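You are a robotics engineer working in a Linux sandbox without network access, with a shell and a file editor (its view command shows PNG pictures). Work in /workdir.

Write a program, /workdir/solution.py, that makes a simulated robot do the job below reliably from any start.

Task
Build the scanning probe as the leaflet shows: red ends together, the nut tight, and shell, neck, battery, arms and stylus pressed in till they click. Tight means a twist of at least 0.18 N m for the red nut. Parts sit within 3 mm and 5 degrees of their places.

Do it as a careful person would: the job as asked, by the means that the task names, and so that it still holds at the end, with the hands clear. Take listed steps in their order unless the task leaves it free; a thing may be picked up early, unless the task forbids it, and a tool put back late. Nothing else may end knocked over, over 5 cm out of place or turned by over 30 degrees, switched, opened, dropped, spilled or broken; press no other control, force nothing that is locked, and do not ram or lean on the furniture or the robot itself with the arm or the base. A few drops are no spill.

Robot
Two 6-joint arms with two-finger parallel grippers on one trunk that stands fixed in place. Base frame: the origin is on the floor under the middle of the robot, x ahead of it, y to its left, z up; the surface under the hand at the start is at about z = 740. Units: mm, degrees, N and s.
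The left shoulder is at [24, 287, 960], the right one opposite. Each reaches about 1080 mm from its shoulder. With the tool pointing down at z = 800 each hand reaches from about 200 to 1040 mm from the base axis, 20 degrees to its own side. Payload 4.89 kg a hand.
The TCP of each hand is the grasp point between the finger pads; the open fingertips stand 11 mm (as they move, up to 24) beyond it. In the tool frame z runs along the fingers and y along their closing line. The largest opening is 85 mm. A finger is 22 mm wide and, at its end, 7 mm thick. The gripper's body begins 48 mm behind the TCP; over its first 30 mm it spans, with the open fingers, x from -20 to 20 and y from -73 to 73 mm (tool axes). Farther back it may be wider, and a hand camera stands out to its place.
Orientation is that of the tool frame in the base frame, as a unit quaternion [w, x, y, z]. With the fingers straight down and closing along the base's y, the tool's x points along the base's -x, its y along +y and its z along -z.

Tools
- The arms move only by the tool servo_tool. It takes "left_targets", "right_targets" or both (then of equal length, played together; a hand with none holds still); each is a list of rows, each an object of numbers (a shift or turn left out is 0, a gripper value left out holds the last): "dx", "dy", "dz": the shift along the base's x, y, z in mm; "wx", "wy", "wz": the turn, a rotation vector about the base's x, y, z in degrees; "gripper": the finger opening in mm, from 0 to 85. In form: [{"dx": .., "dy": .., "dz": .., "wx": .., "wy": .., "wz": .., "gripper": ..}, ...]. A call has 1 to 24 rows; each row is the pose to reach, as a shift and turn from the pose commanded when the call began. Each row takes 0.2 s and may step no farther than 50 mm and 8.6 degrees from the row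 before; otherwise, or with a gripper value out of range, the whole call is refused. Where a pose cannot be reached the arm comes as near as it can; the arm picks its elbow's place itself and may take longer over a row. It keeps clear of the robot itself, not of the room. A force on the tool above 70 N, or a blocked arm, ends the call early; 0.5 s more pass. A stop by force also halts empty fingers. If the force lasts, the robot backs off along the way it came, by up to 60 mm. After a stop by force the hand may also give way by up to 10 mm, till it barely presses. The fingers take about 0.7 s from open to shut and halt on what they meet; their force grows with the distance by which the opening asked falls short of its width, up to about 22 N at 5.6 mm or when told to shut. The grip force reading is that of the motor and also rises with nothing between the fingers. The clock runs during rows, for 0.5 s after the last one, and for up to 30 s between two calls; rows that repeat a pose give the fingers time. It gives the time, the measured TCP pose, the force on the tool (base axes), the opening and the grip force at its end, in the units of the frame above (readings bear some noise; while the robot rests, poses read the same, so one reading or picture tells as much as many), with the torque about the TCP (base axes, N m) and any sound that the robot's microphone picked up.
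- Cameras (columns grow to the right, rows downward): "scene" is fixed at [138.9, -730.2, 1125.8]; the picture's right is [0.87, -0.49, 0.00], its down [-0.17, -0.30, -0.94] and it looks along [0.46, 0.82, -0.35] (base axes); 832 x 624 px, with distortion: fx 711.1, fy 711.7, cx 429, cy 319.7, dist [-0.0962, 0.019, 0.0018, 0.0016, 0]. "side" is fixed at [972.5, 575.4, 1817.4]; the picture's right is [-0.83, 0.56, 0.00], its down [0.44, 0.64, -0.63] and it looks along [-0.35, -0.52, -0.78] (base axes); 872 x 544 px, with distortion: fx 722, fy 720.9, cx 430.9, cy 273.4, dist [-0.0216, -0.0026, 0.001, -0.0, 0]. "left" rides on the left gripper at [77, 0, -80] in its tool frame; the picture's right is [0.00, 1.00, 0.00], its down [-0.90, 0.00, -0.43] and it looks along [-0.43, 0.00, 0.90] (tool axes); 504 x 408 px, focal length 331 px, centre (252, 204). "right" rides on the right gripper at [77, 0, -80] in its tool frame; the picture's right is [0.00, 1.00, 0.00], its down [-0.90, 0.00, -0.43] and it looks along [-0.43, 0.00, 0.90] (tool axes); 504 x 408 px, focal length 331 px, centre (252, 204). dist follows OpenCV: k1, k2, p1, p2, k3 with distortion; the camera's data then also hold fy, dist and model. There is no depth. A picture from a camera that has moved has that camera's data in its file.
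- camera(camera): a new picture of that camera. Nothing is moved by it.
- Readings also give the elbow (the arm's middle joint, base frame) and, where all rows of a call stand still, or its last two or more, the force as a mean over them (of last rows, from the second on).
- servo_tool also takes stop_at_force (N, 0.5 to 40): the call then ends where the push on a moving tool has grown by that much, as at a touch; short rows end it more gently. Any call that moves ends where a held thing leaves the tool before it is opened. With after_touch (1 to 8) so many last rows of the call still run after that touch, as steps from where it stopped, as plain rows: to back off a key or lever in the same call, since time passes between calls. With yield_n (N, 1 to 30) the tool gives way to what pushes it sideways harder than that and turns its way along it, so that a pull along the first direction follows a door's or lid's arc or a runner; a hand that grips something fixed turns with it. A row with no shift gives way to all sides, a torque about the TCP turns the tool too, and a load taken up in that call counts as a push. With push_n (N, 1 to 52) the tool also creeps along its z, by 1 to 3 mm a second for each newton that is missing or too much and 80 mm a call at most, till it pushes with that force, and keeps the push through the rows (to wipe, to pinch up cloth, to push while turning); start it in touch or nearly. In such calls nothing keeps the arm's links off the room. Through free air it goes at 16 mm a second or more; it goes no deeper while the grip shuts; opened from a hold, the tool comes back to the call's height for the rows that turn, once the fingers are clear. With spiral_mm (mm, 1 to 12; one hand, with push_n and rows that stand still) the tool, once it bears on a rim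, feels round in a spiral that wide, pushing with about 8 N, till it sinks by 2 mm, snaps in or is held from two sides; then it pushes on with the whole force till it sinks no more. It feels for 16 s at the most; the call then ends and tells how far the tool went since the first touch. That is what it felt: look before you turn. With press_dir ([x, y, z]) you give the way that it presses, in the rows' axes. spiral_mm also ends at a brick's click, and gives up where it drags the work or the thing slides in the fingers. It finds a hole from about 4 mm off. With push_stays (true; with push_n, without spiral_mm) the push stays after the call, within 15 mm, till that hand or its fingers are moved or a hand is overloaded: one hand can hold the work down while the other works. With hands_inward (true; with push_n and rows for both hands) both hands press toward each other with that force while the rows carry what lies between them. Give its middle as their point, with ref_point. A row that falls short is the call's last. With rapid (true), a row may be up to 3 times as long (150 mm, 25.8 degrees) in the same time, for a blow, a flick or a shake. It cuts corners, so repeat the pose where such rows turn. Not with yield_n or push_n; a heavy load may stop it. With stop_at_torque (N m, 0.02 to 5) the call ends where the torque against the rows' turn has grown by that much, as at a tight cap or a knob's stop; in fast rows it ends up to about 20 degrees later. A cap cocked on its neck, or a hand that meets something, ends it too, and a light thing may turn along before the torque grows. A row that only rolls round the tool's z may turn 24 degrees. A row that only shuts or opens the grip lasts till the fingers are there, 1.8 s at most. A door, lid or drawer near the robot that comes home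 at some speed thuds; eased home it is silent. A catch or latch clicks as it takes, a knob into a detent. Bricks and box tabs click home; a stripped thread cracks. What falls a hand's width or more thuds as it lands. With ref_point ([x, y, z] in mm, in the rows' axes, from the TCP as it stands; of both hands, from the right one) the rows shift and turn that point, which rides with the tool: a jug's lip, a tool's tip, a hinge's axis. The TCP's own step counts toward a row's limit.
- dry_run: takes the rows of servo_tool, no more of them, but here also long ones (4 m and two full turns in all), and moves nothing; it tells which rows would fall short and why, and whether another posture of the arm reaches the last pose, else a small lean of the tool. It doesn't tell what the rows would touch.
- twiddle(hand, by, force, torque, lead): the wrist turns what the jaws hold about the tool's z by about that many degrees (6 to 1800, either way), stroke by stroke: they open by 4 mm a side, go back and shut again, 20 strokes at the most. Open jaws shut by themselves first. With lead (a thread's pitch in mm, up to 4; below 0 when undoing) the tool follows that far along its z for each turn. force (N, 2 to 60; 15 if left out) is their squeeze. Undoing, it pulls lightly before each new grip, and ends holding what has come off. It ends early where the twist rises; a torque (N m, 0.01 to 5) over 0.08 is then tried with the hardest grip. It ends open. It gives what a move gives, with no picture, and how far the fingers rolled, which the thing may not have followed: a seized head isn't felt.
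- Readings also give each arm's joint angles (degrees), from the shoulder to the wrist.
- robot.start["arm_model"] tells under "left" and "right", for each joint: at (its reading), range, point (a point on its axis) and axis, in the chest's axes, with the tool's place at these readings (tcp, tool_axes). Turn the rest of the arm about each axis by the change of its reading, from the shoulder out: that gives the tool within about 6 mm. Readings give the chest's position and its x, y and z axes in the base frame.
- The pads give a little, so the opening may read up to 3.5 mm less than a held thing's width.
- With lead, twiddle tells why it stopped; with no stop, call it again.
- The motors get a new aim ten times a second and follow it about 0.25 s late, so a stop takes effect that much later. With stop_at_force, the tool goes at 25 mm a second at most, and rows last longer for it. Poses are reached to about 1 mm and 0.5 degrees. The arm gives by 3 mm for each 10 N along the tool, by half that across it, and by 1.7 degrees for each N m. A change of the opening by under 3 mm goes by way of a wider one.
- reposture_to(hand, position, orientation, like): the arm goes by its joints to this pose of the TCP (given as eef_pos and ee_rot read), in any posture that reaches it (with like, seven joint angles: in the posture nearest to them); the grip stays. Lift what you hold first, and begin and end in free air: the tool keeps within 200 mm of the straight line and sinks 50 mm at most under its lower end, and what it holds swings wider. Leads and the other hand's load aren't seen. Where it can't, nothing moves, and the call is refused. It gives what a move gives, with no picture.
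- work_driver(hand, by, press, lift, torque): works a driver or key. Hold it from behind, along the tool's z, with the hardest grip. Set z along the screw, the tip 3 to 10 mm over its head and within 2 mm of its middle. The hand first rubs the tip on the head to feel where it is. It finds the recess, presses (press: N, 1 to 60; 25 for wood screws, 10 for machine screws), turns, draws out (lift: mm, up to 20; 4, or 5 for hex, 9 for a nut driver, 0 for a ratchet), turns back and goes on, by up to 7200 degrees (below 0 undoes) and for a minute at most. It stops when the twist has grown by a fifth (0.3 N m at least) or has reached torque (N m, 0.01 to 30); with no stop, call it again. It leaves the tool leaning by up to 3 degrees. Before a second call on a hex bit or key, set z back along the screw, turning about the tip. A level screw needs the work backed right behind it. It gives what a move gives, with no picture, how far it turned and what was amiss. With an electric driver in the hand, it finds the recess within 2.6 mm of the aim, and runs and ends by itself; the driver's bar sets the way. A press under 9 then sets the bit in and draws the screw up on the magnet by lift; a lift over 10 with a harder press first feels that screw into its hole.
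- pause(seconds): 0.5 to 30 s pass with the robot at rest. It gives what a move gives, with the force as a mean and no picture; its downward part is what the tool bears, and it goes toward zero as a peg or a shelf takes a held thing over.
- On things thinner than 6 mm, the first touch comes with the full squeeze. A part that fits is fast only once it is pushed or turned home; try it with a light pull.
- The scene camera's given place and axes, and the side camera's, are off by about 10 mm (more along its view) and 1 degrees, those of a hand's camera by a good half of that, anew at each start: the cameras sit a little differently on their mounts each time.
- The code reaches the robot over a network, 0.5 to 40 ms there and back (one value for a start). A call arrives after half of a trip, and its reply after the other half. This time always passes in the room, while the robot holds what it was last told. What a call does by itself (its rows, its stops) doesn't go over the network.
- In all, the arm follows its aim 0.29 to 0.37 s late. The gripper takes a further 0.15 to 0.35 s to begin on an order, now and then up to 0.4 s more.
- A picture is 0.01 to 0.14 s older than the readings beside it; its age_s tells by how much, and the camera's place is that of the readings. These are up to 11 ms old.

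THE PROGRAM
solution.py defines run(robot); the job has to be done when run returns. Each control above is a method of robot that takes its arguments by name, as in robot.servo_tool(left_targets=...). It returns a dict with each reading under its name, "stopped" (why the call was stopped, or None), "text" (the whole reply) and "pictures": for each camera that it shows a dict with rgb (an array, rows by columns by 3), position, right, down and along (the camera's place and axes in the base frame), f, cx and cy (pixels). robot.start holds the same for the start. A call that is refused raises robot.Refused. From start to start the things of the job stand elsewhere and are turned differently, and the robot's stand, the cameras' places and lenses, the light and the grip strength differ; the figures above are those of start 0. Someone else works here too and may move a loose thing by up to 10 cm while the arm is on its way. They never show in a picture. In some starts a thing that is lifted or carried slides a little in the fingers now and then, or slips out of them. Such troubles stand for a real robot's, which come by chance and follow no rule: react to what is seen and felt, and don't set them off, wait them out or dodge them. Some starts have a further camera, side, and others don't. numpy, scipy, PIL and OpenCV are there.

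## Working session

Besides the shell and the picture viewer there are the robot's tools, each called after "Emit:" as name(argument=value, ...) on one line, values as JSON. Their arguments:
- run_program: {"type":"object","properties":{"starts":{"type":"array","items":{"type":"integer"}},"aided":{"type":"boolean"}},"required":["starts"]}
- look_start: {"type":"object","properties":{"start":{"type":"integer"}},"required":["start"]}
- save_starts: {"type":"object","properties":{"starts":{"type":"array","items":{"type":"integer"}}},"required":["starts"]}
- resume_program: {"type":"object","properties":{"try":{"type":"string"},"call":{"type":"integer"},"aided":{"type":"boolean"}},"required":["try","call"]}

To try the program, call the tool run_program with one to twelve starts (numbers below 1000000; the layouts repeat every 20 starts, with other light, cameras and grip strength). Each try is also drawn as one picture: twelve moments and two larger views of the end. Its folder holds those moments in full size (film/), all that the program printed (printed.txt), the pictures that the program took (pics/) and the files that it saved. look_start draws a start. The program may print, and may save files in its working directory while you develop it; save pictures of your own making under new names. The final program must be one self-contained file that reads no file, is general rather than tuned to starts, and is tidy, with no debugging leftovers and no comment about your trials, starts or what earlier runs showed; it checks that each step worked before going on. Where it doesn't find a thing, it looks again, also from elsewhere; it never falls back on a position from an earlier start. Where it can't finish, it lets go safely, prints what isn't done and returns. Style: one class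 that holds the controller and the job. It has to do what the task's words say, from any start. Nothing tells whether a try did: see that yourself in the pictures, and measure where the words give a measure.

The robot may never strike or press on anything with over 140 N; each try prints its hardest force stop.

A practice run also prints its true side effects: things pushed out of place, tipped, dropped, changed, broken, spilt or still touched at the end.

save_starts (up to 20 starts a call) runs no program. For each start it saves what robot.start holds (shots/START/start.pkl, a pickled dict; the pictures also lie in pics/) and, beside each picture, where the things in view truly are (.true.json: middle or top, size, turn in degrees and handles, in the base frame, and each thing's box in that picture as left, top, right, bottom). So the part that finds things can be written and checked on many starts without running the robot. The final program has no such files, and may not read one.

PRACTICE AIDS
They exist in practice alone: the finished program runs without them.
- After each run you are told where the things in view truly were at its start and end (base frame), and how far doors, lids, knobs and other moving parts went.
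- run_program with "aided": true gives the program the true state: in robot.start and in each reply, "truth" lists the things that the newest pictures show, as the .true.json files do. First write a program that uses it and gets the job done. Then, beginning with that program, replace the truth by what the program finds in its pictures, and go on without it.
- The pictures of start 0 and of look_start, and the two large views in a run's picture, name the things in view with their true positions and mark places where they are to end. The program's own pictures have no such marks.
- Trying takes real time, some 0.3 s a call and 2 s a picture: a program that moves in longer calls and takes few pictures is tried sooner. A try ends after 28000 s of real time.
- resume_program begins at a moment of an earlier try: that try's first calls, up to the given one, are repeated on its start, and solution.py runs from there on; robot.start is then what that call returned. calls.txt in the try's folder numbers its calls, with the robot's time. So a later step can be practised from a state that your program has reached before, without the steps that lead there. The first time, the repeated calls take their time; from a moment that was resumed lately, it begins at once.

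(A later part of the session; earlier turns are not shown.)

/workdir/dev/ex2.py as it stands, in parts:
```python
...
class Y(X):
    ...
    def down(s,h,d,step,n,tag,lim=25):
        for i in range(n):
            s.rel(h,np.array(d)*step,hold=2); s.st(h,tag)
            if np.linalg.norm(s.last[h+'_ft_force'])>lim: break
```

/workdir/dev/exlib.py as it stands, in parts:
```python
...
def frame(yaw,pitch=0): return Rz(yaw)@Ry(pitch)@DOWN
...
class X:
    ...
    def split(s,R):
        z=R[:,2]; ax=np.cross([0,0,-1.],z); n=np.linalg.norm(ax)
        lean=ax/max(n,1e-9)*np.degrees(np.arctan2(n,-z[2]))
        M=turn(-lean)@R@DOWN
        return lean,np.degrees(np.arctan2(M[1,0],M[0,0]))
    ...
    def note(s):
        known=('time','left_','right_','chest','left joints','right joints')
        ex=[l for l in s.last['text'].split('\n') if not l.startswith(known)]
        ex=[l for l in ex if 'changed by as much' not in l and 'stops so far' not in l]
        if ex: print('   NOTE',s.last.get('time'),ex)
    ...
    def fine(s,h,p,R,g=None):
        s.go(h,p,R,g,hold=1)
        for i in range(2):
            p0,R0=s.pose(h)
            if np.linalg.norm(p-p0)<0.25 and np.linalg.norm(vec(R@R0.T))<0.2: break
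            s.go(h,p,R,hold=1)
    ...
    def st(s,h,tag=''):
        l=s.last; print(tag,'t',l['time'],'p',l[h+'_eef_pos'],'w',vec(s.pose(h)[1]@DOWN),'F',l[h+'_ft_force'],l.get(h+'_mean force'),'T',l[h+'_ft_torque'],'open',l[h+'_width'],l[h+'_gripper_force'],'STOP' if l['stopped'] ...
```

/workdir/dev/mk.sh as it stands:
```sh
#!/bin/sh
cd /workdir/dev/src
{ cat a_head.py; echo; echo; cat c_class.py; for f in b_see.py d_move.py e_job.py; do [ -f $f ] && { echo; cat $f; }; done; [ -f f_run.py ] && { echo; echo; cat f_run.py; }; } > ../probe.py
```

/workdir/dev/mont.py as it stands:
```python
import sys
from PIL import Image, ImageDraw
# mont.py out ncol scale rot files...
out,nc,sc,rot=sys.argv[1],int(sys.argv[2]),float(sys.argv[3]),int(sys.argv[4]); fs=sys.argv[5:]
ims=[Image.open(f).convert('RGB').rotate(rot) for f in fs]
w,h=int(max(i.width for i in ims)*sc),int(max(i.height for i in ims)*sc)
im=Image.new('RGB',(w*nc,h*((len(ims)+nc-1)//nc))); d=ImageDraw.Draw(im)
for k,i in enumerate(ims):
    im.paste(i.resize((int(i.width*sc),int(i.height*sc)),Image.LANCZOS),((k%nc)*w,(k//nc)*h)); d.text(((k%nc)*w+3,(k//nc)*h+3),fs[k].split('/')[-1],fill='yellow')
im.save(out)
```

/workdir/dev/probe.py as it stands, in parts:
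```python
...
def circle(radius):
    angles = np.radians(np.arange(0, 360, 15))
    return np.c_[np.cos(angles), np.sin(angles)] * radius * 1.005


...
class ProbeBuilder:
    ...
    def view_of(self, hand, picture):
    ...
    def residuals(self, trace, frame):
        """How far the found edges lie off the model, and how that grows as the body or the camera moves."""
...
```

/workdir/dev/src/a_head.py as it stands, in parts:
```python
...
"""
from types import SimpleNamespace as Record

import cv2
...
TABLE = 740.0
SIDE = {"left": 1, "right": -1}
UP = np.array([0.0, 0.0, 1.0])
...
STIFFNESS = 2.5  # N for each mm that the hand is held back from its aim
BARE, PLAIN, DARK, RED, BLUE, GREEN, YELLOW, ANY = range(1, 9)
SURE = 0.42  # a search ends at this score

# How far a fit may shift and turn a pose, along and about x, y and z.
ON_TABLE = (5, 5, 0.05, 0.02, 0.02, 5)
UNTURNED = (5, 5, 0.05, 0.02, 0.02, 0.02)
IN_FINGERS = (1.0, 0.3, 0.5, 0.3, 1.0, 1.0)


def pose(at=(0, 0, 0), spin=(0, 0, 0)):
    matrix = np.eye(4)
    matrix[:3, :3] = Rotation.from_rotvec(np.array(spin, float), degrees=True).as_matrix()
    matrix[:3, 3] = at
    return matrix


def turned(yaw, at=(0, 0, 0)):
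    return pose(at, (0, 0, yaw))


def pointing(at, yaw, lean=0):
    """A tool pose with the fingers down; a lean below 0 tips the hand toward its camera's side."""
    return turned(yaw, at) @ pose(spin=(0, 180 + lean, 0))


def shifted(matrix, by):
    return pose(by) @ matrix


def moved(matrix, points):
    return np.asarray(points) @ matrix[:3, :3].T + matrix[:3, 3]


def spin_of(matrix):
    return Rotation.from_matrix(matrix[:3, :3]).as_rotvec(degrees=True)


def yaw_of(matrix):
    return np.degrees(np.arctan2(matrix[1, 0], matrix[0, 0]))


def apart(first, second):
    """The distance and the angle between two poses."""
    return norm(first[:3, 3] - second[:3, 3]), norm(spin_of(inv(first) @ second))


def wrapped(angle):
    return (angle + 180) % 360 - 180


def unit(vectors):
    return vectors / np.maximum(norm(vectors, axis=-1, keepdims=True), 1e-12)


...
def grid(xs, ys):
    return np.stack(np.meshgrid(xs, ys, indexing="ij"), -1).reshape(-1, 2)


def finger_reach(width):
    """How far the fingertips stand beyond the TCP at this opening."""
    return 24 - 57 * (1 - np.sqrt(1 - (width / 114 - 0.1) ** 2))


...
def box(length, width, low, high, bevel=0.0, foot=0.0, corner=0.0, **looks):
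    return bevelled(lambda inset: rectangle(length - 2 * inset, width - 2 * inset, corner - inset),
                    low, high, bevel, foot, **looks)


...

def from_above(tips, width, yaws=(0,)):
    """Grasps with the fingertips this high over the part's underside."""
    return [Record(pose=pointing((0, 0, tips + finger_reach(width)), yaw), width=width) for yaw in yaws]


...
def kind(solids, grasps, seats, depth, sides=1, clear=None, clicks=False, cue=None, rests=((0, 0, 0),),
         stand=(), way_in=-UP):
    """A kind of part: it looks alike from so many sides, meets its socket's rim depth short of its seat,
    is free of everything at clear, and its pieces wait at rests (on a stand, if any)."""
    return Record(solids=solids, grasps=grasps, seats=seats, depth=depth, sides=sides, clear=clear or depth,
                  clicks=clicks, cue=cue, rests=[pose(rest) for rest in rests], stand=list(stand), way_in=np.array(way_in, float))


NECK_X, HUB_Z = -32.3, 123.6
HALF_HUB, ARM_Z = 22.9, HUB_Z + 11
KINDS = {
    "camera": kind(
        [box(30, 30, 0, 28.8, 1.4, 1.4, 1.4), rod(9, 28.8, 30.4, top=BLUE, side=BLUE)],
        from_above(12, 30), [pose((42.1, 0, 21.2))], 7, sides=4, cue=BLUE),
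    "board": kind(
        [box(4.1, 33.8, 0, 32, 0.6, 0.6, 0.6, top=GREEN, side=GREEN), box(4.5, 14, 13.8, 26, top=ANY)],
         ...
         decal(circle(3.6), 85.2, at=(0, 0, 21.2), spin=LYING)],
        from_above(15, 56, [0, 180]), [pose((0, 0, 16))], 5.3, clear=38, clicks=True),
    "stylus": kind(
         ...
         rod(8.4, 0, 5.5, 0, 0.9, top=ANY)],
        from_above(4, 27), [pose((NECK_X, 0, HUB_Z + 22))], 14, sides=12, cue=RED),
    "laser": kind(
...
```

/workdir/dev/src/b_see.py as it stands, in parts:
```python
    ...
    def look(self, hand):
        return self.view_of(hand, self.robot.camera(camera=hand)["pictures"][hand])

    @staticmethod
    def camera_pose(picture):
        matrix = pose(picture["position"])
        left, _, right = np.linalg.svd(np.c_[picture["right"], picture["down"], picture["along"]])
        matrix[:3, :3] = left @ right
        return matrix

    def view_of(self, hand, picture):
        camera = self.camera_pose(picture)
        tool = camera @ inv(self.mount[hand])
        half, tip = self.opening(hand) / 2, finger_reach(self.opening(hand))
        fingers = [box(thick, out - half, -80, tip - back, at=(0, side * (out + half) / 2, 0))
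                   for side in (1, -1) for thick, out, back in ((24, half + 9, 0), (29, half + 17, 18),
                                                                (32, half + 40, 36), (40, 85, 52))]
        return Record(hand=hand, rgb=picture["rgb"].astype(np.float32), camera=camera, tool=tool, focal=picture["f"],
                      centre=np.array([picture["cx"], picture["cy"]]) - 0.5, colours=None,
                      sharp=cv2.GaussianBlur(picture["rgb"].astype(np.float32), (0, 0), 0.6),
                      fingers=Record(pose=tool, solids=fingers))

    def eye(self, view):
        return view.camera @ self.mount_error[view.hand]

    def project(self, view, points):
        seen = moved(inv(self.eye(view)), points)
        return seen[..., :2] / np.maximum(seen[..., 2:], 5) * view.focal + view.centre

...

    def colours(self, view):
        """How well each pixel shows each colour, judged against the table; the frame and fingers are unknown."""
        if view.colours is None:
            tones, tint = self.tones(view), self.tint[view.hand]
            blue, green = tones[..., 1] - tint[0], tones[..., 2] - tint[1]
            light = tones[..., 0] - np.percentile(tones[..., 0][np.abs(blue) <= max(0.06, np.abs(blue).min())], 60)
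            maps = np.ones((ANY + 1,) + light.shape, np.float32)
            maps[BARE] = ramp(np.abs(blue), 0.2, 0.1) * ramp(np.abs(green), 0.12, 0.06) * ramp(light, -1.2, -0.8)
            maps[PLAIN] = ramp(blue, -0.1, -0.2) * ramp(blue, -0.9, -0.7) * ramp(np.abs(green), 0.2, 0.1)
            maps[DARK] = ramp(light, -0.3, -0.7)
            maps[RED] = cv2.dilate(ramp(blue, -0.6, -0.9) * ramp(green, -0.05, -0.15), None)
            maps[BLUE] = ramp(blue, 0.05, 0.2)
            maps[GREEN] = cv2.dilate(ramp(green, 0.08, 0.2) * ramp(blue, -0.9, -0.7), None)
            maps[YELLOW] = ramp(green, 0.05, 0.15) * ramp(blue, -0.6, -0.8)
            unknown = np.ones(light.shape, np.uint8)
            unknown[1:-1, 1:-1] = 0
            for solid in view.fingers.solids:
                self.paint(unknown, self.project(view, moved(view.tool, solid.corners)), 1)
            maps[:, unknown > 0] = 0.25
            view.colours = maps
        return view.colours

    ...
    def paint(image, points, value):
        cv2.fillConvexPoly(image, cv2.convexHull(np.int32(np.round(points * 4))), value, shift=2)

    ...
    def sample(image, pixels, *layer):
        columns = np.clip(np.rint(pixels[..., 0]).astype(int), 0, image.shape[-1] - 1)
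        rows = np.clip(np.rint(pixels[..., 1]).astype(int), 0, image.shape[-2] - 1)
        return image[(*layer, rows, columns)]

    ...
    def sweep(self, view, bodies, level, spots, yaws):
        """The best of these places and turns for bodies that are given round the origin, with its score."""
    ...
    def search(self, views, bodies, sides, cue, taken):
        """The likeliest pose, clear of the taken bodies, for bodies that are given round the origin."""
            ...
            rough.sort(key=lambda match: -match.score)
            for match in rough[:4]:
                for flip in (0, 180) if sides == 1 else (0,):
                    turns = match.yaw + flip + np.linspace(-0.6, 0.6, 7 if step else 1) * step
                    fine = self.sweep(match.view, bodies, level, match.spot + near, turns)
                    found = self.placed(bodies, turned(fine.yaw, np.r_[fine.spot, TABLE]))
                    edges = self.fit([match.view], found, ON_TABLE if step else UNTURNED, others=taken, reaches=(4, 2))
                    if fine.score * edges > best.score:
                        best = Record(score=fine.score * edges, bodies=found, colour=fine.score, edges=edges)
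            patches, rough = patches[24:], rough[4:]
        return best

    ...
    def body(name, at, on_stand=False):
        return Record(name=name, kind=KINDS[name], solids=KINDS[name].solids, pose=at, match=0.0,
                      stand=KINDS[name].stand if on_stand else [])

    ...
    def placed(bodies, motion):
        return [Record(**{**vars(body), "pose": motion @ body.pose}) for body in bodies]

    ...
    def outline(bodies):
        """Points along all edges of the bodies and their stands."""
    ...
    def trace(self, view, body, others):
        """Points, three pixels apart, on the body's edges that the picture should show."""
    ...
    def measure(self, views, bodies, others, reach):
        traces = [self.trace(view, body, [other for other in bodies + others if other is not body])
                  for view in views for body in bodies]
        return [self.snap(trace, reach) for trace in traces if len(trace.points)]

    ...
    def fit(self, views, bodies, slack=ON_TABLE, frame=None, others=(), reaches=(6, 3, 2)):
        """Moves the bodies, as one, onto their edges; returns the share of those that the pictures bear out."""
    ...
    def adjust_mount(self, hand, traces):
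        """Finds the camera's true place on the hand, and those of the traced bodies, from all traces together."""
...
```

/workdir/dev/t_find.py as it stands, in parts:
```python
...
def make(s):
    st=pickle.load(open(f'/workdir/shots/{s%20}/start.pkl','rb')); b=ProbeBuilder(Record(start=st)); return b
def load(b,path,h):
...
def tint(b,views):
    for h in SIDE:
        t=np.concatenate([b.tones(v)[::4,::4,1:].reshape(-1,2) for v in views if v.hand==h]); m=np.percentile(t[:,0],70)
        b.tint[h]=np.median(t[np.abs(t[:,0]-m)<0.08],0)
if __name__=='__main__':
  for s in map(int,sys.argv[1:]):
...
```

```bash
cd /workdir/dev && python3 - <<'E'
p='src/a_head.py'; s=open(p).read()
s=s.replace('''from types import SimpleNamespace as Record
''','''import re
from types import SimpleNamespace as Record
''')
s=s.replace('''SURE = 0.42  # a search ends at this score
''','''SURE, LIKELY = 0.42, 0.25  # a search ends at the first score and fails under the second
CHART_CORNER, CHART_CELL, CHART_SHAPE = np.array([150.0, -700.0]), 2.5, (560, 400)
''')
s=s.replace('''IN_FINGERS = (1.0, 0.3, 0.5, 0.3, 1.0, 1.0)
''','''IN_FINGERS = (1.0, 0.2, 0.5, 0.2, 1.0, 0.5)
LOOSE = (2, 2, 2, 2, 2, 2)
''')
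s=s.replace('''def shifted(matrix, by):''','''def posed(stance):
    """The tool pose for a place, a lean about two level axes and a yaw."""
    return turned(stance[5], stance[:3]) @ pose(spin=(*stance[3:5], 0)) @ pose(spin=(0, 180, 0))


def shifted(matrix, by):''')
s=s.replace('''def from_above(''','''def fingers(opening):
    """The fingers and their links at this opening, in the tool frame."""
    half, tip = opening / 2, finger_reach(opening)
    return [box(thick, out - half, -80, tip - back, at=(0, side * (out + half) / 2, 0)) for side in (1, -1)
            for thick, out, back in ((24, half + 9, 0), (29, half + 17, 18), (32, half + 40, 36), (40, 85, 52))]


def underside(opening):
    """Points all over what a hand, with its camera, turns toward the table."""
    solids = fingers(opening) + [box(90, 90, -100, -78), box(80, 56, -100, -58, at=(65, 0, 0))]
    points = []
    for solid in solids:
        low, high = solid.corners.min(0), solid.corners.max(0)
        spots = grid(*(np.linspace(low[axis], high[axis], int(high[axis] - low[axis]) // 7 + 2) for axis in (0, 1)))
        points.append(np.c_[spots, np.full(len(spots), high[2])])
    return np.concatenate(points)


def from_above(''')
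s=s.replace('''         stand=(), way_in=-UP):''','''         stand=(), way_in=-UP, peek=0):''')
s=s.replace('''    return Record(solids=solids, grasps=grasps, seats=seats, depth=depth, sides=sides, clear=clear or depth,
                  clicks=clicks, cue=cue, rests=[pose(rest) for rest in rests], stand=list(stand), way_in=np.array(way_in, float))''','''    return Record(solids=solids, grasps=grasps, seats=seats, depth=depth, sides=sides, clear=clear or depth,
                  clicks=clicks, cue=cue, rests=[pose(rest) for rest in rests], stand=list(stand),
                  way_in=np.array(way_in, float), peek=peek)''')
s=s.replace("5.3, clear=38, clicks=True)","5.3, clear=38, clicks=True, peek=70)")
s=s.replace('''[pose((NECK_X, 0, HUB_Z + 22))], 14, sides=12''','''[pose((NECK_X, 0, HUB_Z + 22))], 14.4, sides=12''')
open(p,'w').write(s)

p='src/b_see.py'; s=open(p).read()
old=s[s.index("        half, tip = self.opening(hand) / 2"):s.index("        return Record(hand=hand, rgb=")]
s=s.replace(old,"")
old=s[s.index("        return Record(hand=hand, rgb="):s.index("    def eye(self")]
s=s.replace(old,'''        return Record(hand=hand, camera=camera, tool=tool, focal=picture["f"], colours=None,
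                      centre=np.array([picture["cx"], picture["cy"]]) - 0.5,
                      sharp=cv2.GaussianBlur(picture["rgb"].astype(np.float32), (0, 0), 0.6),
                      fingers=Record(pose=tool, solids=fingers(self.opening(hand))))

''')
s=s.replace('''    def colours(self, view):''','''    def learn_tint(self, hand, views):
        """Notes the table's colour as this hand's camera shows it."""
        tones = np.concatenate([self.tones(view)[::4, ::4, 1:].reshape(-1, 2) for view in views])
        self.tint[hand] = np.median(tones[np.abs(tones[:, 0] - np.percentile(tones[:, 0], 70)) < 0.08], 0)

    def colours(self, view):''')
s=s.replace("best = Record(score=fine.score * edges, bodies=found, colour=fine.score, edges=edges)","best = Record(score=fine.score * edges, bodies=found, view=match.view)")
s=s.replace('''    @staticmethod
    def body(name''','''    def refind(self, view, bodies, others, span):
        """Moves the bodies, as one, to where the picture shows them within span; returns how well it does."""
        sides, here = bodies[0].kind.sides, pose((*bodies[0].pose[:2, 3], TABLE))
        slack, level = ON_TABLE if sides < 12 else UNTURNED, 0.3 * TABLE + 0.7 * self.outline(bodies)[:, 2].max()
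        centred, steps = self.placed(bodies, inv(here)), np.arange(-span, span + 1, 1.5)
        near = self.sweep(view, centred, level, here[:2, 3] + grid(steps, steps), np.arange(-8, 9, 4) * (sides < 12))
        starts = [here] + [turned(near.yaw + turn, (*near.spot, TABLE))
                           for turn in (range(0, 90, 10) if bodies[0].name == "neck" else (0,))]
        tries = [self.placed(centred, start) for start in starts]
        shares = [self.fit([view], found, slack, others=others) for found in tries]
        if max(shares) > LIKELY:
            for body, found in zip(bodies, tries[np.argmax(shares)]):
                body.pose = found.pose
        return max(shares) * np.sqrt(near.score)

    @staticmethod
    def body(name''')
s=s.replace("pose=at, match=0.0,\n","pose=at,\n")
open(p,'w').write(s)
E
cat > src/c_class.py <<'E'
class ProbeBuilder:
    """The controller and the job."""

    def __init__(self, robot):
        self.robot, self.state = robot, robot.start
        self.mount = {hand: inv(self.tool(hand)) @ self.camera_pose(robot.start["pictures"][hand]) for hand in SIDE}
        self.mount_error = {hand: pose() for hand in SIDE}
        self.tint, self.sounds = {}, []
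        self.loose, self.built, self.stands = [], [], []
        self.held = dict.fromkeys(SIDE)
        self.fixtures = self.open_table = np.zeros(CHART_SHAPE, np.float32)

    # ---- Readings ----

    def order(self, control, **arguments):
        """Calls one of the robot's controls; tells why it stopped early, if it did."""
        self.state = getattr(self.robot, control)(**arguments)
        self.sounds += re.findall(r"\w+", " ".join(re.findall(r"heard: (.*)", self.state["text"])))
        return self.state["stopped"]

    def tool(self, hand):
        w, x, y, z = self.state[hand + "_ee_rot"]
        return pose(self.state[hand + "_eef_pos"], Rotation.from_quat((x, y, z, w)).as_rotvec(degrees=True))

    def opening(self, hand):
        return self.state[hand + "_width"]

    def force(self, hand):
        return np.array(self.state.get(hand + "_mean force") or self.state[hand + "_ft_force"], float)
E
cat > src/d_move.py <<'E'
    # ---- Room to move ----

    def chart_table(self, views):
        """Charts the bare table, and guesses a height for all else that isn't a known part."""
        spots = CHART_CORNER + CHART_CELL * np.indices(CHART_SHAPE)[::-1].reshape(2, -1).T
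        points = np.c_[spots, np.full(len(spots), TABLE)]
        bare = np.max([self.sample(self.colours(view), self.project(view, points), BARE) for view in views], 0) > 0.5
        known = self.relief(self.loose + self.stands, 25) > 0
        other = cv2.morphologyEx(np.uint8(~bare.reshape(CHART_SHAPE) & ~known), cv2.MORPH_OPEN, np.ones((7, 7)))
        self.open_table = CHART_CELL * cv2.distanceTransform(1 - other, cv2.DIST_L2, 5)
        standing = np.uint8((other > 0) & (np.cumsum(1 - other, 1) > 20))
        inside = CHART_CELL * cv2.distanceTransform(standing, cv2.DIST_L2, 5)
        self.fixtures = np.minimum(30 * standing + 1.7 * inside, 280).astype(np.float32)

    def relief(self, bodies, margin):
        """A chart of the heights over the table of the fixtures and these bodies, each spread by margin."""
        heights = np.zeros(CHART_SHAPE, np.float32)
        solids = [moved(body.pose, solid.corners) for body in bodies for solid in body.solids + body.stand]
        for corners in sorted(solids, key=lambda corners: corners[:, 2].max()):
            self.paint(heights, (corners[:, :2] - CHART_CORNER) / CHART_CELL, corners[:, 2].max() - TABLE)
        disc = cv2.getStructuringElement(cv2.MORPH_ELLIPSE, (2 * int(margin / CHART_CELL) + 1,) * 2)
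        return cv2.dilate(np.maximum(heights, self.fixtures), disc)

    def charted(self, chart, points):
        return self.sample(chart, (points[..., :2] - CHART_CORNER) / CHART_CELL)

    def things(self, *but):
        """All known bodies that rest somewhere."""
        return [body for body in self.loose + self.built + self.stands
                if not any(body is other for other in but + tuple(self.held.values()))]

    @staticmethod
    def arm_span(hand, tool):
        """The yaw that leaves the wrist in the middle of its range, and how much reach the arm has to spare."""
        x, y, z = tool[:3, 3] - 242 * tool[:3, 2] - (60, 420 * SIDE[hand], 960)
        out = max(np.hypot(x, y), 135)
        middle = np.degrees(np.arctan2(y, x) + SIDE[hand] * np.arcsin(134 / out))
        return middle, min(816 - np.hypot(np.sqrt(out ** 2 - 134 ** 2) - 100, z), out - 230)

    def stance(self, hand, tool):
        """A pose as place, lean and yaw, with the yaw counted the way round that the wrist allows."""
        upright, middle = tool @ pose(spin=(0, 180, 0)), self.arm_span(hand, tool)[0]
        _, _, z, w = Rotation.from_matrix(upright[:3, :3]).as_quat()
        yaw = middle + wrapped(2 * np.degrees(np.arctan2(z, w)) - middle)
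        return np.r_[tool[:3, 3], spin_of(turned(-yaw) @ upright)[:2], yaw]

    def ease(self, hand, tool, points, reliefs):
        """Rates a pose by the least that it has to spare: in room round the hand, in reach and at the wrist."""
        middle, reach = self.arm_span(hand, tool)
        twist = abs(self.stance(hand, tool)[5] - middle)
        points = moved(tool, points)
        room = 5 * sum((points[:, 2] - TABLE > self.charted(relief, points)).all() for relief in reliefs)
        across = max(-SIDE[hand] * tool[1, 3], 0)
        return min(room, (168 - twist) / 2, reach / 2) - twist / 60 - across / 50

    # ---- Moving ----

    def follow(self, hand, poses, gripper=None, **options):
        """Plays one row for each pose; tells why the robot stopped early, if it did."""
        origin, rows = self.tool(hand), []
        for target in poses:
            values = np.r_[target[:3, 3] - origin[:3, 3], spin_of(target @ inv(origin))].tolist()
            rows.append(dict(zip(("dx", "dy", "dz", "wx", "wy", "wz"), values)))
            if gripper is not None:
                rows[-1]["gripper"] = float(np.clip(gripper, 0, 85))
        return self.order("servo_tool", **{hand + "_targets": rows}, **options)

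    def route(self, hand, goal, shares):
        start, end = self.stance(hand, self.tool(hand)), self.stance(hand, goal)
        return [posed(start + share * (end - start)) for share in shares]

    def glide(self, hand, goal, gripper=None, leeway=8):
        """Moves straight to the goal, easing in and out."""
        way = self.stance(hand, goal) - self.stance(hand, self.tool(hand))
        steps = max(norm(way[:3]) / 42, (norm(way[3:5]) + abs(way[5])) / 7.8, 0.1)
        legs = int(np.ceil(steps / 20.5))
        rows = np.arange(int(np.ceil(steps / legs)) + 2)
        speeds = np.minimum(np.minimum(rows + 1, rows[::-1] + 1), 3)
        for stop in self.route(hand, goal, np.arange(1, legs + 1) / legs):
            if self.follow(hand, self.route(hand, stop, np.r_[np.cumsum(speeds) / speeds.sum(), 1]), gripper):
                raise RuntimeError(f"the {hand} hand was stopped: {self.state['stopped']}")
            distance, angle = apart(self.tool(hand), stop)
            if distance > leeway or angle > 8:
                raise RuntimeError(f"the {hand} hand can't reach {stop[:3, 3].round()}")

    def settle(self, hand, goal, gripper=None):
        """Moves to the goal and trims off what it is missed by."""
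        self.glide(hand, goal, gripper)
        for _ in range(3):
            if max(apart(self.tool(hand), goal)) > 0.35:
                self.follow(hand, [goal] * 2)

    def creep(self, hand, goal, guard, step=3.0, gripper=None):
        """Moves slowly to the goal; tells whether a push of guard N stopped it."""
        rows = int(np.clip(np.ceil(apart(self.tool(hand), goal)[0] / step), 1, 21))
        return self.follow(hand, self.route(hand, goal, np.r_[np.arange(1, rows + 1) / rows, 1, 1]), gripper,
                           stop_at_force=guard)

    def grip(self, hand, opening):
        self.follow(hand, [self.tool(hand)], opening)

    def travel(self, hand, goal, gripper=None):
        """Goes to the goal over all that stands in the way."""
        points, start = underside(max(self.opening(hand), gripper or 0)), self.tool(hand)
        if self.held[hand]:
            points = np.r_[points, self.outline(self.placed([self.held[hand]], inv(start)))]
        relief, level = self.relief(self.things(), 20), -np.inf
        for tool in self.route(hand, goal, np.linspace(0, 1, 25)):
            carried = moved(tool, points)
            level = max(level, tool[2, 3] + (TABLE + self.charted(relief, carried) + 20 - carried[:, 2]).max())
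        if level > start[2, 3] + 4:
            self.glide(hand, shifted(start, UP * (level - start[2, 3])), leeway=50)
        if level > goal[2, 3] + 4:
            self.glide(hand, shifted(goal, UP * (level - goal[2, 3])), gripper, leeway=50)
        self.glide(hand, goal, gripper)

    def park(self, hand):
        goal = pointing((420, 480 * SIDE[hand], 1020), 0)
        if apart(self.tool(hand), goal)[0] > 20:
            self.travel(hand, goal, 85)

    def make_way_for(self, hand):
        self.park("left" if hand == "right" else "right")
E
cat > src/e_job.py <<'E'
    # ---- Getting to know the table ----

    def look_round(self, hand, stations):
        self.make_way_for(hand)
        views = []
        for x, y in stations:
            self.travel(hand, pointing((x, y * SIDE[hand], 1050), 0, 14), 85)
            views.append(self.look(hand))
        return views

    def survey(self):
        """Finds all parts, the cameras' true places and the free table."""
        views = []
        for hand in SIDE:
            views += self.look_round(hand, ((480, 330), (700, 330), (700, 110), (480, 110)))
            self.learn_tint(hand, views[-4:])
        groups = []
        for name, part in KINDS.items():
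            pattern = [self.body(name, rest, on_stand=True) for rest in part.rests]
            match = self.search(views, pattern, part.sides, part.cue, self.loose)
            if match.score < LIKELY:
                raise RuntimeError(f"the {name} can't be found")
            self.loose += match.bodies
            groups.append(match)
        self.chart_table(views)
        for hand in ("right", "left"):
            self.calibrate(hand, views)
        self.fixtures = np.zeros_like(self.fixtures)
        for view in views:
            view.colours = None
        for match in groups:
            self.refind(match.view, match.bodies, self.things(*match.bodies), 18)
        self.chart_table(views)

    def calibrate(self, hand, views):
        """Looks at a cluster of parts from three sides to find where the hand's camera truly sits."""
        spots = grid(np.arange(420, 700, 20), np.arange(0, 300, 20) * SIDE[hand])
        middles = np.array([body.pose[:2, 3] for body in self.loose if body.kind.sides < 12 and not body.stand])
        spot = spots[np.exp(-(norm(spots[:, None] - middles, axis=2) / 80) ** 2).sum(1).argmax()]
        level = TABLE + max(145, 45 + self.charted(self.relief(self.loose, 110), spot))
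        near = [body for body in self.loose if norm(body.pose[:2, 3] - spot) < 170 and body.name != "neck"]
        views = [view for view in views if view.hand == hand]
        self.make_way_for(hand)
        for turn in (80, 0, -80):
            self.travel(hand, pointing((*spot, level), turn + self.arm_span(hand, pointing((*spot, level), 0))[0]))
            views.append(self.look(hand))
        for span in (24, 6):
            traces = []
            for view in views:
                for body in near:
                    copy, others = self.placed([body], pose()), self.things(body)
                    if len(self.trace(view, body, others).points) > 30 and self.refind(view, copy, others, span) > SURE:
                        traces += self.measure([view], copy, others, 2)
                        traces[-1].body = body
            if not traces:
                raise RuntimeError(f"the {hand} camera shows none of the parts")
            self.adjust_mount(hand, traces)

    def look_for(self, hand, bodies):
        """Finds bodies that aren't where they were: from over that place, then all over the table."""
        first, others = bodies[0], self.things(*bodies)
        spot = np.clip(first.pose[:2, 3], (400, -420), (700, 420))
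        pattern = self.placed(bodies, inv(turned(yaw_of(first.pose), (*first.pose[:2, 3], TABLE))))
        pattern = [Record(**{**vars(body), "stand": []}) for body in pattern]
        rounds = [(hand, [(spot[0], spot[1] * SIDE[hand])])]
        rounds += [(eye, ((480, 330), (700, 330), (700, 110), (480, 110))) for eye in SIDE]
        for eye, stations in rounds:
            match = self.search(self.look_round(eye, stations), pattern, first.kind.sides, first.kind.cue, others)
            if match.score > LIKELY:
                for body, found in zip(bodies, match.bodies):
                    body.pose = found.pose
                return
        raise RuntimeError(f"the {first.name} can't be found")

    # ---- Picking up ----

    def plan(self, body, seat):
        """The easiest way to take the body to its seat: a hand, a grasp, and a pose of the body at either end."""
        turns = [turned(360 * side / body.kind.sides) for side in range(body.kind.sides)]
        others = [other for other in self.things(body) if other.solids is not body.stand]
        reliefs = [self.relief(others, margin) for margin in (0, 5, 10, 15, 20)]
        ways = []
        for hand in ("right",) if body.kind.way_in[0] else SIDE:
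            for grasp in body.kind.grasps:
                points, rated = underside(grasp.width + 14), []
                for end in (body.pose, seat):
                    eases = [self.ease(hand, end @ turn @ grasp.pose, points, reliefs) for turn in turns]
                    rated.append((max(eases), end @ turns[np.argmax(eases)]))
                (pick_ease, rest), (seat_ease, goal) = rated
                ways.append(Record(hand=hand, grasp=grasp, rest=rest, seat=goal,
                                   ease=min(pick_ease, seat_ease) + 0.2 * (pick_ease + seat_ease)))
        return max(ways, key=lambda way: way.ease)

    def over(self, tool, bodies, gap):
        """The tool pose raised till its fingertips are this far over the bodies."""
        return shifted(tool, UP * (self.outline(bodies)[:, 2].max() + gap + 15 - tool[2, 3]))

    def pick_up(self, body, seat):
        """Takes the body, measuring it from just above first; returns the way that it is to be carried."""
        for _ in range(6):
            way = self.plan(body, seat)
            hand, body.pose = way.hand, way.rest
            self.make_way_for(hand)
            self.travel(hand, self.over(body.pose @ way.grasp.pose, [body], 25), 85)
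            if self.refind(self.look(hand), [body], self.things(body), 12) < LIKELY:
                self.look_for(hand, [body])
            elif (np.array(apart(way.rest, body.pose)) < (12, 10)).all() and self.take(hand, body, way.grasp):
                return way
        raise RuntimeError(f"the {body.name} can't be picked up")

    def take(self, hand, body, grasp):
        """Goes down round the body, grips it and lifts it a little; tells whether that worked."""
        goal = body.pose @ grasp.pose
        above = self.over(goal, [body], 12)
        self.glide(hand, above, grasp.width + 14)
        if not self.creep(hand, goal, 8, step=5):
            self.settle(hand, goal)
            self.grip(hand, 0)
            if -3.5 < self.opening(hand) - grasp.width < 2:
                miss = inv(self.tool(hand)) @ goal
                body.grip = pose(miss[:3, 3] * (1, 0, 1), spin_of(miss) * (0, 1, 0)) @ inv(grasp.pose)
                self.held[hand] = body
                if body.stand:
                    self.stands.append(Record(name="stand", pose=body.pose, solids=body.stand, stand=[]))
                    body.stand = []
                self.creep(hand, shifted(self.tool(hand), UP * 15), 15, step=5)
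                body.pose = self.tool(hand) @ body.grip
                return True
            self.grip(hand, grasp.width + 14)
        self.glide(hand, shifted(self.tool(hand), UP * (above[2, 3] + 15 - self.tool(hand)[2, 3])))
        return False

    def check_grip(self, view, body):
        """Measures how the body sits in the fingers."""
        body.pose = view.tool @ body.grip
        share = self.fit([view], [body], IN_FINGERS, view.tool)
        body.grip = inv(view.tool) @ body.pose
        return share

    def let_go(self, hand, rise):
        """Takes the load off the hand, opens it and draws it back."""
        body = self.held[hand]
        self.grip(hand, self.opening(hand) + 12)
        self.held[hand] = None
        self.glide(hand, self.tool(hand) @ pose((0, 0, -rise)))
        return body

    # ---- Putting together ----

    def choose_site(self, base):
        """A pose for the base with room round it, within easy reach of both hands."""
        spots = grid(np.arange(320, 700, 10), np.arange(-200, 260, 10))
        parts = cKDTree(self.outline(self.things(base))[:, :2])
        lanes = [np.linspace(body.pose[:2, 3], body.pose[:2, 3] - (220, 0), 12)
                 for body in self.loose if body.kind.way_in[0]]
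        spare = [self.charted(self.open_table, spots) - 100, cKDTree(np.concatenate(lanes)).query(spots)[0] - 150,
                 150 - self.charted(self.relief([], 110), spots)]
        for side in SIDE.values():
            out = norm(spots - (60, 420 * side), axis=1)
            spare += [out - 380, 850 - out]
        sites = []
        for yaw in (270, 240, 210, 180):
            along = turned(yaw)[:2, 0]
            room = [parts.query(spots + step * along)[0] - 60 for step in (-45, -15, 15, 45)]
            rating = np.minimum(np.min(spare + room, 0), 45) + np.minimum(np.min(spare, 0), 60) / 10
            sites.append((rating.max() + 12 * (yaw == 270), turned(yaw, (*spots[rating.argmax()], TABLE))))
        return max(sites, key=lambda site: site[0])[1]

    def set_base(self):
        base = self.part("base")
        way = self.pick_up(base, self.choose_site(base))
        goal = way.seat @ inv(base.grip)
        self.travel(way.hand, shifted(goal, UP * 15))
        self.creep(way.hand, shifted(goal, -UP * 2), 10)
        base.pose = way.seat
        self.let_go(way.hand, 70)
        self.join(base, pose())
        self.find_work(way.hand)

    def part(self, name):
        return next(body for body in self.loose if body.name == name)

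    def join(self, body, seat):
        """Counts the body as built in, at this pose on the base."""
        self.loose = [other for other in self.loose if other is not body]
        self.built.append(body)
        body.pose = self.built[0].pose @ seat

    def find_work(self, hand):
        """Measures where the work stands from where the hand is, and returns that picture."""
        view = self.look(hand)
        if self.held[hand]:
            self.check_grip(view, self.held[hand])
        others = self.things(*self.built) + [body for body in self.held.values() if body]
        share = self.fit([view], self.built, ON_TABLE, others=others)
        return view, share

    def feel_in(self, hand, goal, way, depth):
        """Tries the socket at the goal, then round about it, till the part goes past the rim."""
        across = unit(np.cross(way, goal[:3, 1]))
        for sideways, up in FEELERS:
            aim = shifted(goal, sideways * goal[:3, 1] + up * across)
            self.settle(hand, shifted(aim, -way * (depth + 2.5)))
            free = self.force(hand)
            if not self.creep(hand, shifted(aim, -way * (depth - 3.5)), 12) and (free - self.force(hand)) @ way < 4:
                return free
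        raise RuntimeError(f"the {self.held[hand].name} doesn't go into its place")

    def press(self, hand, goal, way, free, force):
        """Pushes on toward the goal with about this force, eases off, and tells how far short the hand is."""
        for _ in range(3):
            tool, push = self.tool(hand), self.force(hand) - free
            aside = (push - (push @ way) * way) / (2.5 * STIFFNESS)
            ahead = (goal[:3, 3] - tool[:3, 3]) @ way
            lacking = (force + push @ way) / STIFFNESS
            self.creep(hand, shifted(tool, aside + way * (max(ahead, 0) + lacking)), force + 4)
            if (free - self.force(hand)) @ way > 0.6 * force:
                break
        short = (goal[:3, 3] - self.tool(hand)[:3, 3]) @ way
        self.follow(hand, [shifted(self.tool(hand), way * ((self.force(hand) - free) @ way + 1) / STIFFNESS)] * 2)
        return short

    def install(self, body, seat):
        """Takes the body, measures it and the work in one picture, and puts it in."""
        part = body.kind
        way = self.pick_up(body, self.built[0].pose @ seat)
        hand, seat = way.hand, inv(self.built[0].pose) @ way.seat
        inward = way.seat[:3, :3] @ part.way_in
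        ready = shifted(way.seat @ inv(body.grip), -inward * (part.clear + 15)) @ pose((0, part.peek, 0))
        if part.way_in[0]:
            self.travel(hand, shifted(ready, -inward * 90))
            self.glide(hand, ready)
        else:
            self.travel(hand, ready)
        self.find_work(hand)
        goal = self.built[0].pose @ seat @ inv(body.grip)
        inward, snaps = (self.built[0].pose @ seat)[:3, :3] @ part.way_in, self.sounds.count("snap")
        if part.clear > part.depth:
            self.settle(hand, shifted(goal, -inward * (part.clear + 6)))
            self.creep(hand, shifted(goal, -inward * (part.depth + 3)), 8, step=5)
        free = self.feel_in(hand, goal, inward, part.depth)
        proud = THREAD if body.name == "nut" else 0
        short = self.press(hand, shifted(goal, -inward * proud), inward, free, 13 if part.clicks else 6)
        if short > 2.5 or part.clicks and self.sounds.count("snap") == snaps:
            raise RuntimeError(f"the {body.name} doesn't go home")
        self.let_go(hand, 60)
        self.join(body, seat)
        self.find_work(hand)

    def hold_work(self, hand, grasp, width):
        """Grips the work at a pose that is given on the base."""
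        for _ in range(4):
            self.travel(hand, self.built[0].pose @ grasp @ pose((0, 0, -60)), 85)
            self.find_work(hand)
            goal = self.built[0].pose @ grasp
            self.glide(hand, goal @ pose((0, 0, -40)), width + 14)
            if not self.creep(hand, goal, 6, step=5):
                self.settle(hand, goal)
                self.grip(hand, 0)
                if abs(self.opening(hand) - width) < 3:
                    return
            self.let_go(hand, 60)
        raise RuntimeError("the probe can't be held")

    def turn_work(self, yaw):
        """Grips the hub with the left hand, turns the work on its base to this yaw and keeps hold of it."""
        turn = wrapped(yaw - yaw_of(self.built[0].pose))
        self.make_way_for("left")
        facing = 90 * round((-90 - yaw) / 90)
        self.hold_work("left", turned(facing, (NECK_X, 0, 0)) @ pointing((-22, 0, HUB_Z + 5 + finger_reach(46)), 0), 46)
        centre, start = pose(self.built[0].pose[:3, 3]), self.tool("left")
        shares = (1 - np.cos(np.linspace(0, np.pi, int(abs(turn) / 4.5) + 3)[1:])) / 2
        self.follow("left", [centre @ turned(turn * share) @ inv(centre) @ start for share in np.r_[shares, 1]])
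        motion = self.tool("left") @ inv(start)
        place = moved(motion, centre[:3, 3])
        motion = turned(yaw_of(motion), (*place[:2], TABLE)) @ inv(centre)
        for body in self.built:
            body.pose = motion @ body.pose
        self.find_work("left")

    def tighten_nut(self):
        """The right hand holds the shell while the left one runs the nut down."""
        if abs(wrapped(yaw_of(self.built[0].pose) - 270)) > 20:
            self.turn_work(270)
            self.let_go("left", 60)
        self.make_way_for("right")
        self.hold_work("right", pointing((48, 0, 52), 180, -35), 56)
        nut = self.built[-1]
        top = pointing(nut.pose[:3, 3] + UP * (THREAD + 4 + finger_reach(27)), -70)
        self.travel("left", shifted(top, UP * 45), 41)
        self.creep("left", top, 6, step=5)
        self.settle("left", top)
        for _ in range(4):
            self.order("twiddle", hand="left", by=1800, lead=PITCH, torque=0.26)
            if self.state["stopped"]:
                break
        self.let_go("left", 60)
        self.find_work("left")
        self.let_go("right", 70)

    def build(self):
        self.survey()
        self.set_base()
        for name in ("laser", "board", "camera", "shell", "neck", "battery", "hub", "nut"):
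            self.install(self.part(name), KINDS[name].seats[0])
        self.tighten_nut()
        for seat in KINDS["arm"].seats:
            self.turn_work(90 - yaw_of(seat))
            self.install(self.part("arm"), seat)
            if seat is KINDS["arm"].seats[-1]:
                self.install(self.part("stylus"), KINDS["stylus"].seats[0])
            self.let_go("left", 60)
        for hand in SIDE:
            self.park(hand)
E
cat > src/f_run.py <<'E'
def run(robot):
    ProbeBuilder(robot).build()
E
python3 - <<'E'
p='/workdir/dev/src/a_head.py'; s=open(p).read()
s=s.replace('''NECK_X, HUB_Z = -32.3, 123.6
''','''# Offsets at which a socket is tried, the nearest first.
FEELERS = [(radius * np.cos(angle), radius * np.sin(angle)) for radius, count in ((0, 1), (1, 6), (2, 9))
           for angle in np.linspace(0, 2 * np.pi, count, endpoint=False)]
PITCH, THREAD = 1.25, 7.0  # the nut's pitch, and how far over its seat it meets the thread
NECK_X, HUB_Z = -32.3, 123.6
''')
open(p,'w').write(s)
E
sh mk.sh; python3 -c "import probe"
```

```text
(no output)
```

```bash
cd /workdir && cat > dev/logged.py <<'E'
import sys,time,pickle,traceback,importlib,os
import numpy as np
np.set_printoptions(precision=1,suppress=True,linewidth=220)
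def make(P):
  pose,inv,spin_of,yaw_of,apart=P.pose,P.inv,P.spin_of,P.yaw_of,P.apart
  def fmt(m): return f"{m[:3,3]} y{yaw_of(m):.1f}"
  def six(m): return f"{m[:3,3]} {spin_of(m)}"
  class Logged(P.ProbeBuilder):
    def __init__(s,robot):
        s.f=open('log.txt','w',buffering=1); s.n=0; s.depth=0; s.target=None; s.t0=time.time(); s.truth=[]
        pickle.dump({k:v for k,v in robot.start.items()},open('start.pkl','wb'))
        super().__init__(robot)
    def log(s,*a): print(f"{s.state['time']:6.1f}",' '*s.depth,*a,file=s.f)
    def follow(s,hand,poses,gripper=None,**o):
        s.target=(hand,poses[-1],len(poses),gripper); return super().follow(hand,poses,gripper,**o)
    def order(s,control,**a):
        r=super().order(control,**a); l=s.state
        ex=[x for x in l['text'].split('\n') if not x.startswith(('time','left_','right_','chest','left joints','right joints')) and 'changed by as much' not in x and 'stops so far' not in x]
        h=s.target[0] if control=='servo_tool' and s.target else a.get('hand','left')
        e=''
        if s.target and control=='servo_tool':
            e=f"n{s.target[2]} g{s.target[3]} err {s.tool(h)[:3,3]-s.target[1][:3,3]} {apart(s.tool(h),s.target[1])[1]:.1f}"
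        st=s.stance(h,s.tool(h)); o={k:v for k,v in a.items() if not k.endswith('targets') and k!='hand'}
        s.log('.',h[0],control if control!='servo_tool' else '',st[:3],st[3:],e,'F',s.force(h),'T',l[h+'_ft_torque'],'w',l[h+'_width'],o or '',*ex); s.target=None
        return r
    def look(s,hand):
        r=s.robot.camera(camera=hand); Pc=r['pictures'][hand]; s.n+=1
        v=s.view_of(hand,Pc); v.n=s.n; s.truth=r.get('truth',[])
        B=lambda L:[(b.name,b.pose,bool(b.stand),getattr(b,'grip',None)) for b in L]
        pickle.dump(dict(hand=hand,picture=Pc,state={k:x for k,x in s.state.items() if k!='pictures'},mount=s.mount,err=dict(s.mount_error),tint=dict(s.tint),loose=B(s.loose),built=B(s.built),held={h:B([b])[0] for h,b in s.held.items() if b},truth=s.truth),open(f'v{s.n:03d}.pkl','wb'))
        s.log('LOOK',s.n,hand); return v
    def fit(s,views,bodies,*a,**k):
        b0=bodies[0].pose; r=super().fit(views,bodies,*a,**k)
        if not s.quiet: s.log('fit',getattr(views[0],'n',0),bodies[0].name,len(bodies),f'{r:.2f}',fmt(bodies[0].pose),'d',six(inv(b0)@bodies[0].pose))
        return r
    quiet=0
    def search(s,views,bodies,*a):
        s.quiet+=1; m=super().search(views,bodies,*a); s.quiet-=1
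        s.log('search',bodies[0].name,f'{m.score:.2f}',fmt(m.bodies[0].pose) if m.bodies else ''); return m
    def refind(s,view,bodies,*a,**k):
        b0=bodies[0].pose; s.quiet+=1; r=super().refind(view,bodies,*a,**k); s.quiet-=1
        if not s.quiet: s.log('refind',getattr(view,'n',0),bodies[0].name,f'{r:.2f}',fmt(bodies[0].pose),'d',six(inv(b0)@bodies[0].pose))
        return r
    def adjust_mount(s,hand,traces):
        super().adjust_mount(hand,traces); e=np.concatenate([s.residuals(t,pose())[0][t.weight>0.3] for t in traces])
        s.log('mount',hand,len(traces),s.mount_error[hand][:3,3],np.round(spin_of(s.mount_error[hand]),2).tolist(),'med',round(float(np.median(np.abs(e))),2))
    def plan(s,body,*a,**k):
        w=super().plan(body,*a,**k); s.log('plan',body.name,w.hand,f'{w.ease:.1f}',fmt(w.rest),fmt(w.seat)); return w
    def chart_table(s,views):
        super().chart_table(views); import cv2
        cv2.imwrite('chart.png',np.uint8(np.clip(np.dstack([s.relief(s.loose,0)*2,s.fixtures,s.open_table]),0,255)))
  def wrap(name):
    def f(s,*a,**k):
        tag=' '.join(str(getattr(x,'name',x)) for x in a if isinstance(x,(str,int,float)) or hasattr(x,'name'))
        s.log('>',name,tag); s.depth+=1
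        try: r=getattr(P.ProbeBuilder,name)(s,*a,**k)
        except Exception as e:
            s.log('!',name,repr(e)); raise
        finally: s.depth-=1
        if isinstance(r,(bool,float,np.floating,np.bool_)): s.log('<',name,r if isinstance(r,(bool,np.bool_)) else round(float(r),2))
        return r
    setattr(Logged,name,f)
  skip={'look','fit','search','refind','adjust_mount','plan','chart_table','order','follow'}
  src=open(P.__file__).read(); job=src[src.index('# ---- Getting to know'):]
  import re
  for name in re.findall(r'\n    def (\w+)\(self',job):
    if name not in skip|{'part','over','join','things'}: wrap(name)
  return Logged
def run(robot,job='build'):
    import shutil; shutil.copy('/workdir/dev/probe.py','probe_used.py'); sys.path.insert(0,os.getcwd())
    P=importlib.import_module('probe_used'); b=make(P)(robot)
    try: getattr(b,job)() if isinstance(job,str) else job(b,P)
    except Exception as e:
        b.log(traceback.format_exc()); print('FAILED',repr(e))
    print('t',b.state['time'],'real',round(time.time()-b.t0),'built',[x.name for x in b.built],b.sounds)
E
cat > solution.py <<'E'
import sys; sys.path.insert(0,'/workdir/dev')
import logged
def run(robot): logged.run(robot)
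E
cp solution.py dev/wrapper.py
cat > dev/show.py <<'E'
"""show.py out run n n ... : pictures with the model drawn as it was believed AFTER that picture (or before, with 'b')."""
import sys,pickle,os; sys.path.insert(0,'/workdir/dev'); from probe import *
def rundir(r):
    import glob; return sorted(glob.glob(f'/workdir/runs/{r}*'))[0]
def load(r,n):
    d=pickle.load(open(f'{rundir(r)}/v{n:03d}.pkl','rb')); st=pickle.load(open(f'{rundir(r)}/start.pkl','rb'))
    b=ProbeBuilder(Record(start=st)); b.state=d['state']; b.mount=d['mount']; b.mount_error=d['err']; b.tint=d['tint']
    def B(x):
        o=b.body(x[0],x[1],x[2]); o.grip=x[3]; return o
    b.loose=[B(x) for x in d['loose']]; b.built=[B(x) for x in d['built']]
    v=b.view_of(d['hand'],d['picture']); v.rgb=d['picture']['rgb']; v.truth=d['truth']
    for h,x in d['held'].items():
        o=next(o for o in b.loose+b.built if o.name==x[0] and np.allclose(o.pose,x[1])); b.held[h]=o; o.pose=b.tool(h)@o.grip
    return b,v
def draw(b,v,bodies=None,k=2,gain=1.0):
    im=cv2.resize(np.uint8(255*(v.rgb/255.)**gain),None,fx=k,fy=k,interpolation=cv2.INTER_CUBIC)[...,::-1].copy(); al=b.loose+b.built
    for o in al if bodies is None else bodies:
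        t=b.trace(v,o,[x for x in al if x is not o])
        for p in t.pixels: cv2.circle(im,tuple(np.int32((p+0.5)*k)),0,(0,255,255) if any(o is x for x in b.held.values()) else (0,255,0),-1)
    return im
def sheet(ims,out,cols=2):
    while len(ims)%cols: ims.append(np.zeros_like(ims[0]))
    cv2.imwrite(out,np.vstack([np.hstack(ims[i:i+cols]) for i in range(0,len(ims),cols)]))
if __name__=='__main__':
    ims=[]; a=sys.argv[2:]; k=float(os.environ.get('K',1.5))
    for x in a:
        r,n=x.split(':'); b,v=load(r,int(n)); im=draw(b,v,k=k,gain=0.75); cv2.putText(im,x,(5,20),0,0.6,(255,255,255),2); ims.append(im)
    sheet(ims,sys.argv[1],int(os.environ.get('C',2)))
E
cd dev; cat > t_site.py <<'E'
import sys,time; from t_find import *
for s in map(int,sys.argv[1:]):
    b=make(s); views=[load(b,f'/workdir/runs/010_start{s}/s{k}_{h}.pkl',h) for h in SIDE for k in range(4)]
    for h in SIDE: b.learn_tint(h,[v for v in views if v.hand==h])
    for name,k in KINDS.items():
        b.loose+=b.search(views,[b.body(name,r,True) for r in k.rests],k.sides,k.cue,b.loose).bodies
    t=time.time(); b.chart_table(views); site=b.choose_site(b.part('base')); print(s,site[:2,3],yaw_of(site),time.time()-t)
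    im=np.uint8(np.clip(np.dstack([b.relief(b.loose+[b.body('shell',site)],0)*2,b.fixtures,b.open_table]),0,255)); cv2.imwrite(f'/tmp/chart{s}.png',im)
    t=time.time(); w=b.plan(b.part('base'),site); print(w.hand,w.ease,time.time()-t)
    b.join(b.part('base'),pose()); b.built[0].pose=site
    for name in ("laser", "board", "camera", "shell", "neck", "battery", "hub", "nut"):
        w=b.plan(b.part(name),site@KINDS[name].seats[0]); print(name,w.hand,round(w.ease,1),round(b.stance(w.hand,w.rest@w.grasp.pose)[5]),round(b.stance(w.hand,w.seat@w.grasp.pose)[5]),end='|'); b.join(b.part(name),KINDS[name].seats[0])
    print()
E
(python3 t_site.py 101 102 103 >/tmp/a.txt 2>&1 & python3 t_site.py 104 105 106 > /tmp/b.txt 2>&1; wait); cat /tmp/a.txt /tmp/b.txt; python3 mont.py /tmp/m.png 3 1 0 /tmp/chart10[1-6].png
```

```text
101 [410.  70.] -90.00000000000001 0.8959689140319824
left 9.121030985497768 0.04081559181213379
laser left 34.7 -30 -30|board left 22.4 -1 0|camera right 33.3 29 90|shell left 26.5 42 90|neck left 33.4 -6 0|battery left 29.3 -123 90|hub left 18.8 -168 0|nut right 25.2 0 30|
102 [420. 220.] -90.00000000000001 1.5323944091796875
left 25.946235678216603 0.050852060317993164
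laser left 34.8 0 0|board left 22.8 0 0|camera left 33.5 4 -90|shell left 27.3 -57 -90|neck left 34.3 -66 0|battery left 32.6 93 90|hub left 30.2 -11 0|nut left 28.3 -30 30|
103 [480.  60.] -90.00000000000001 0.5301246643066406
right 32.315101337005224 0.11985945701599121
laser left 34.7 0 -30|board left 22.4 -4 0|camera left 33.8 -20 -90|shell left 27.4 98 -90|neck left 34.5 -20 0|battery left 31.4 25 90|hub left 34.2 -49 0|nut left 27.9 -30 30|
104 [570. -10.] -90.00000000000001 0.6637265682220459
right 32.49084317167733 0.04478859901428223
laser right 34.2 30 30|board left 22.1 0 0|camera right 33.6 -8 90|shell right 26.8 -29 90|neck left 34.1 22 0|battery right 31.4 85 90|hub right 33.8 37 0|nut right 28.4 30 30|
105 [470. 150.] -90.00000000000001 0.5095109939575195
left 33.39256630193107 0.1056981086730957
laser left 34.7 -30 0|board left 22.6 0 0|camera left 33.6 9 -90|shell left 27.5 15 -90|neck right 29.6 -44 90|battery left 32.5 72 90|hub left 32.4 13 0|nut left 28.1 0 30|
106 [510. 250.] -149.99999999999997 0.5423593521118164
left 6.086375360528473 0.05314779281616211
laser left 34.7 -30 0|board left 21.9 0 -60|camera left 34.2 -16 30|shell left 28.0 -123 30|neck left 33.4 -3 30|battery left 33.8 -65 30|hub right 28.3 -8 30|nut left 28.9 -30 0|
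```

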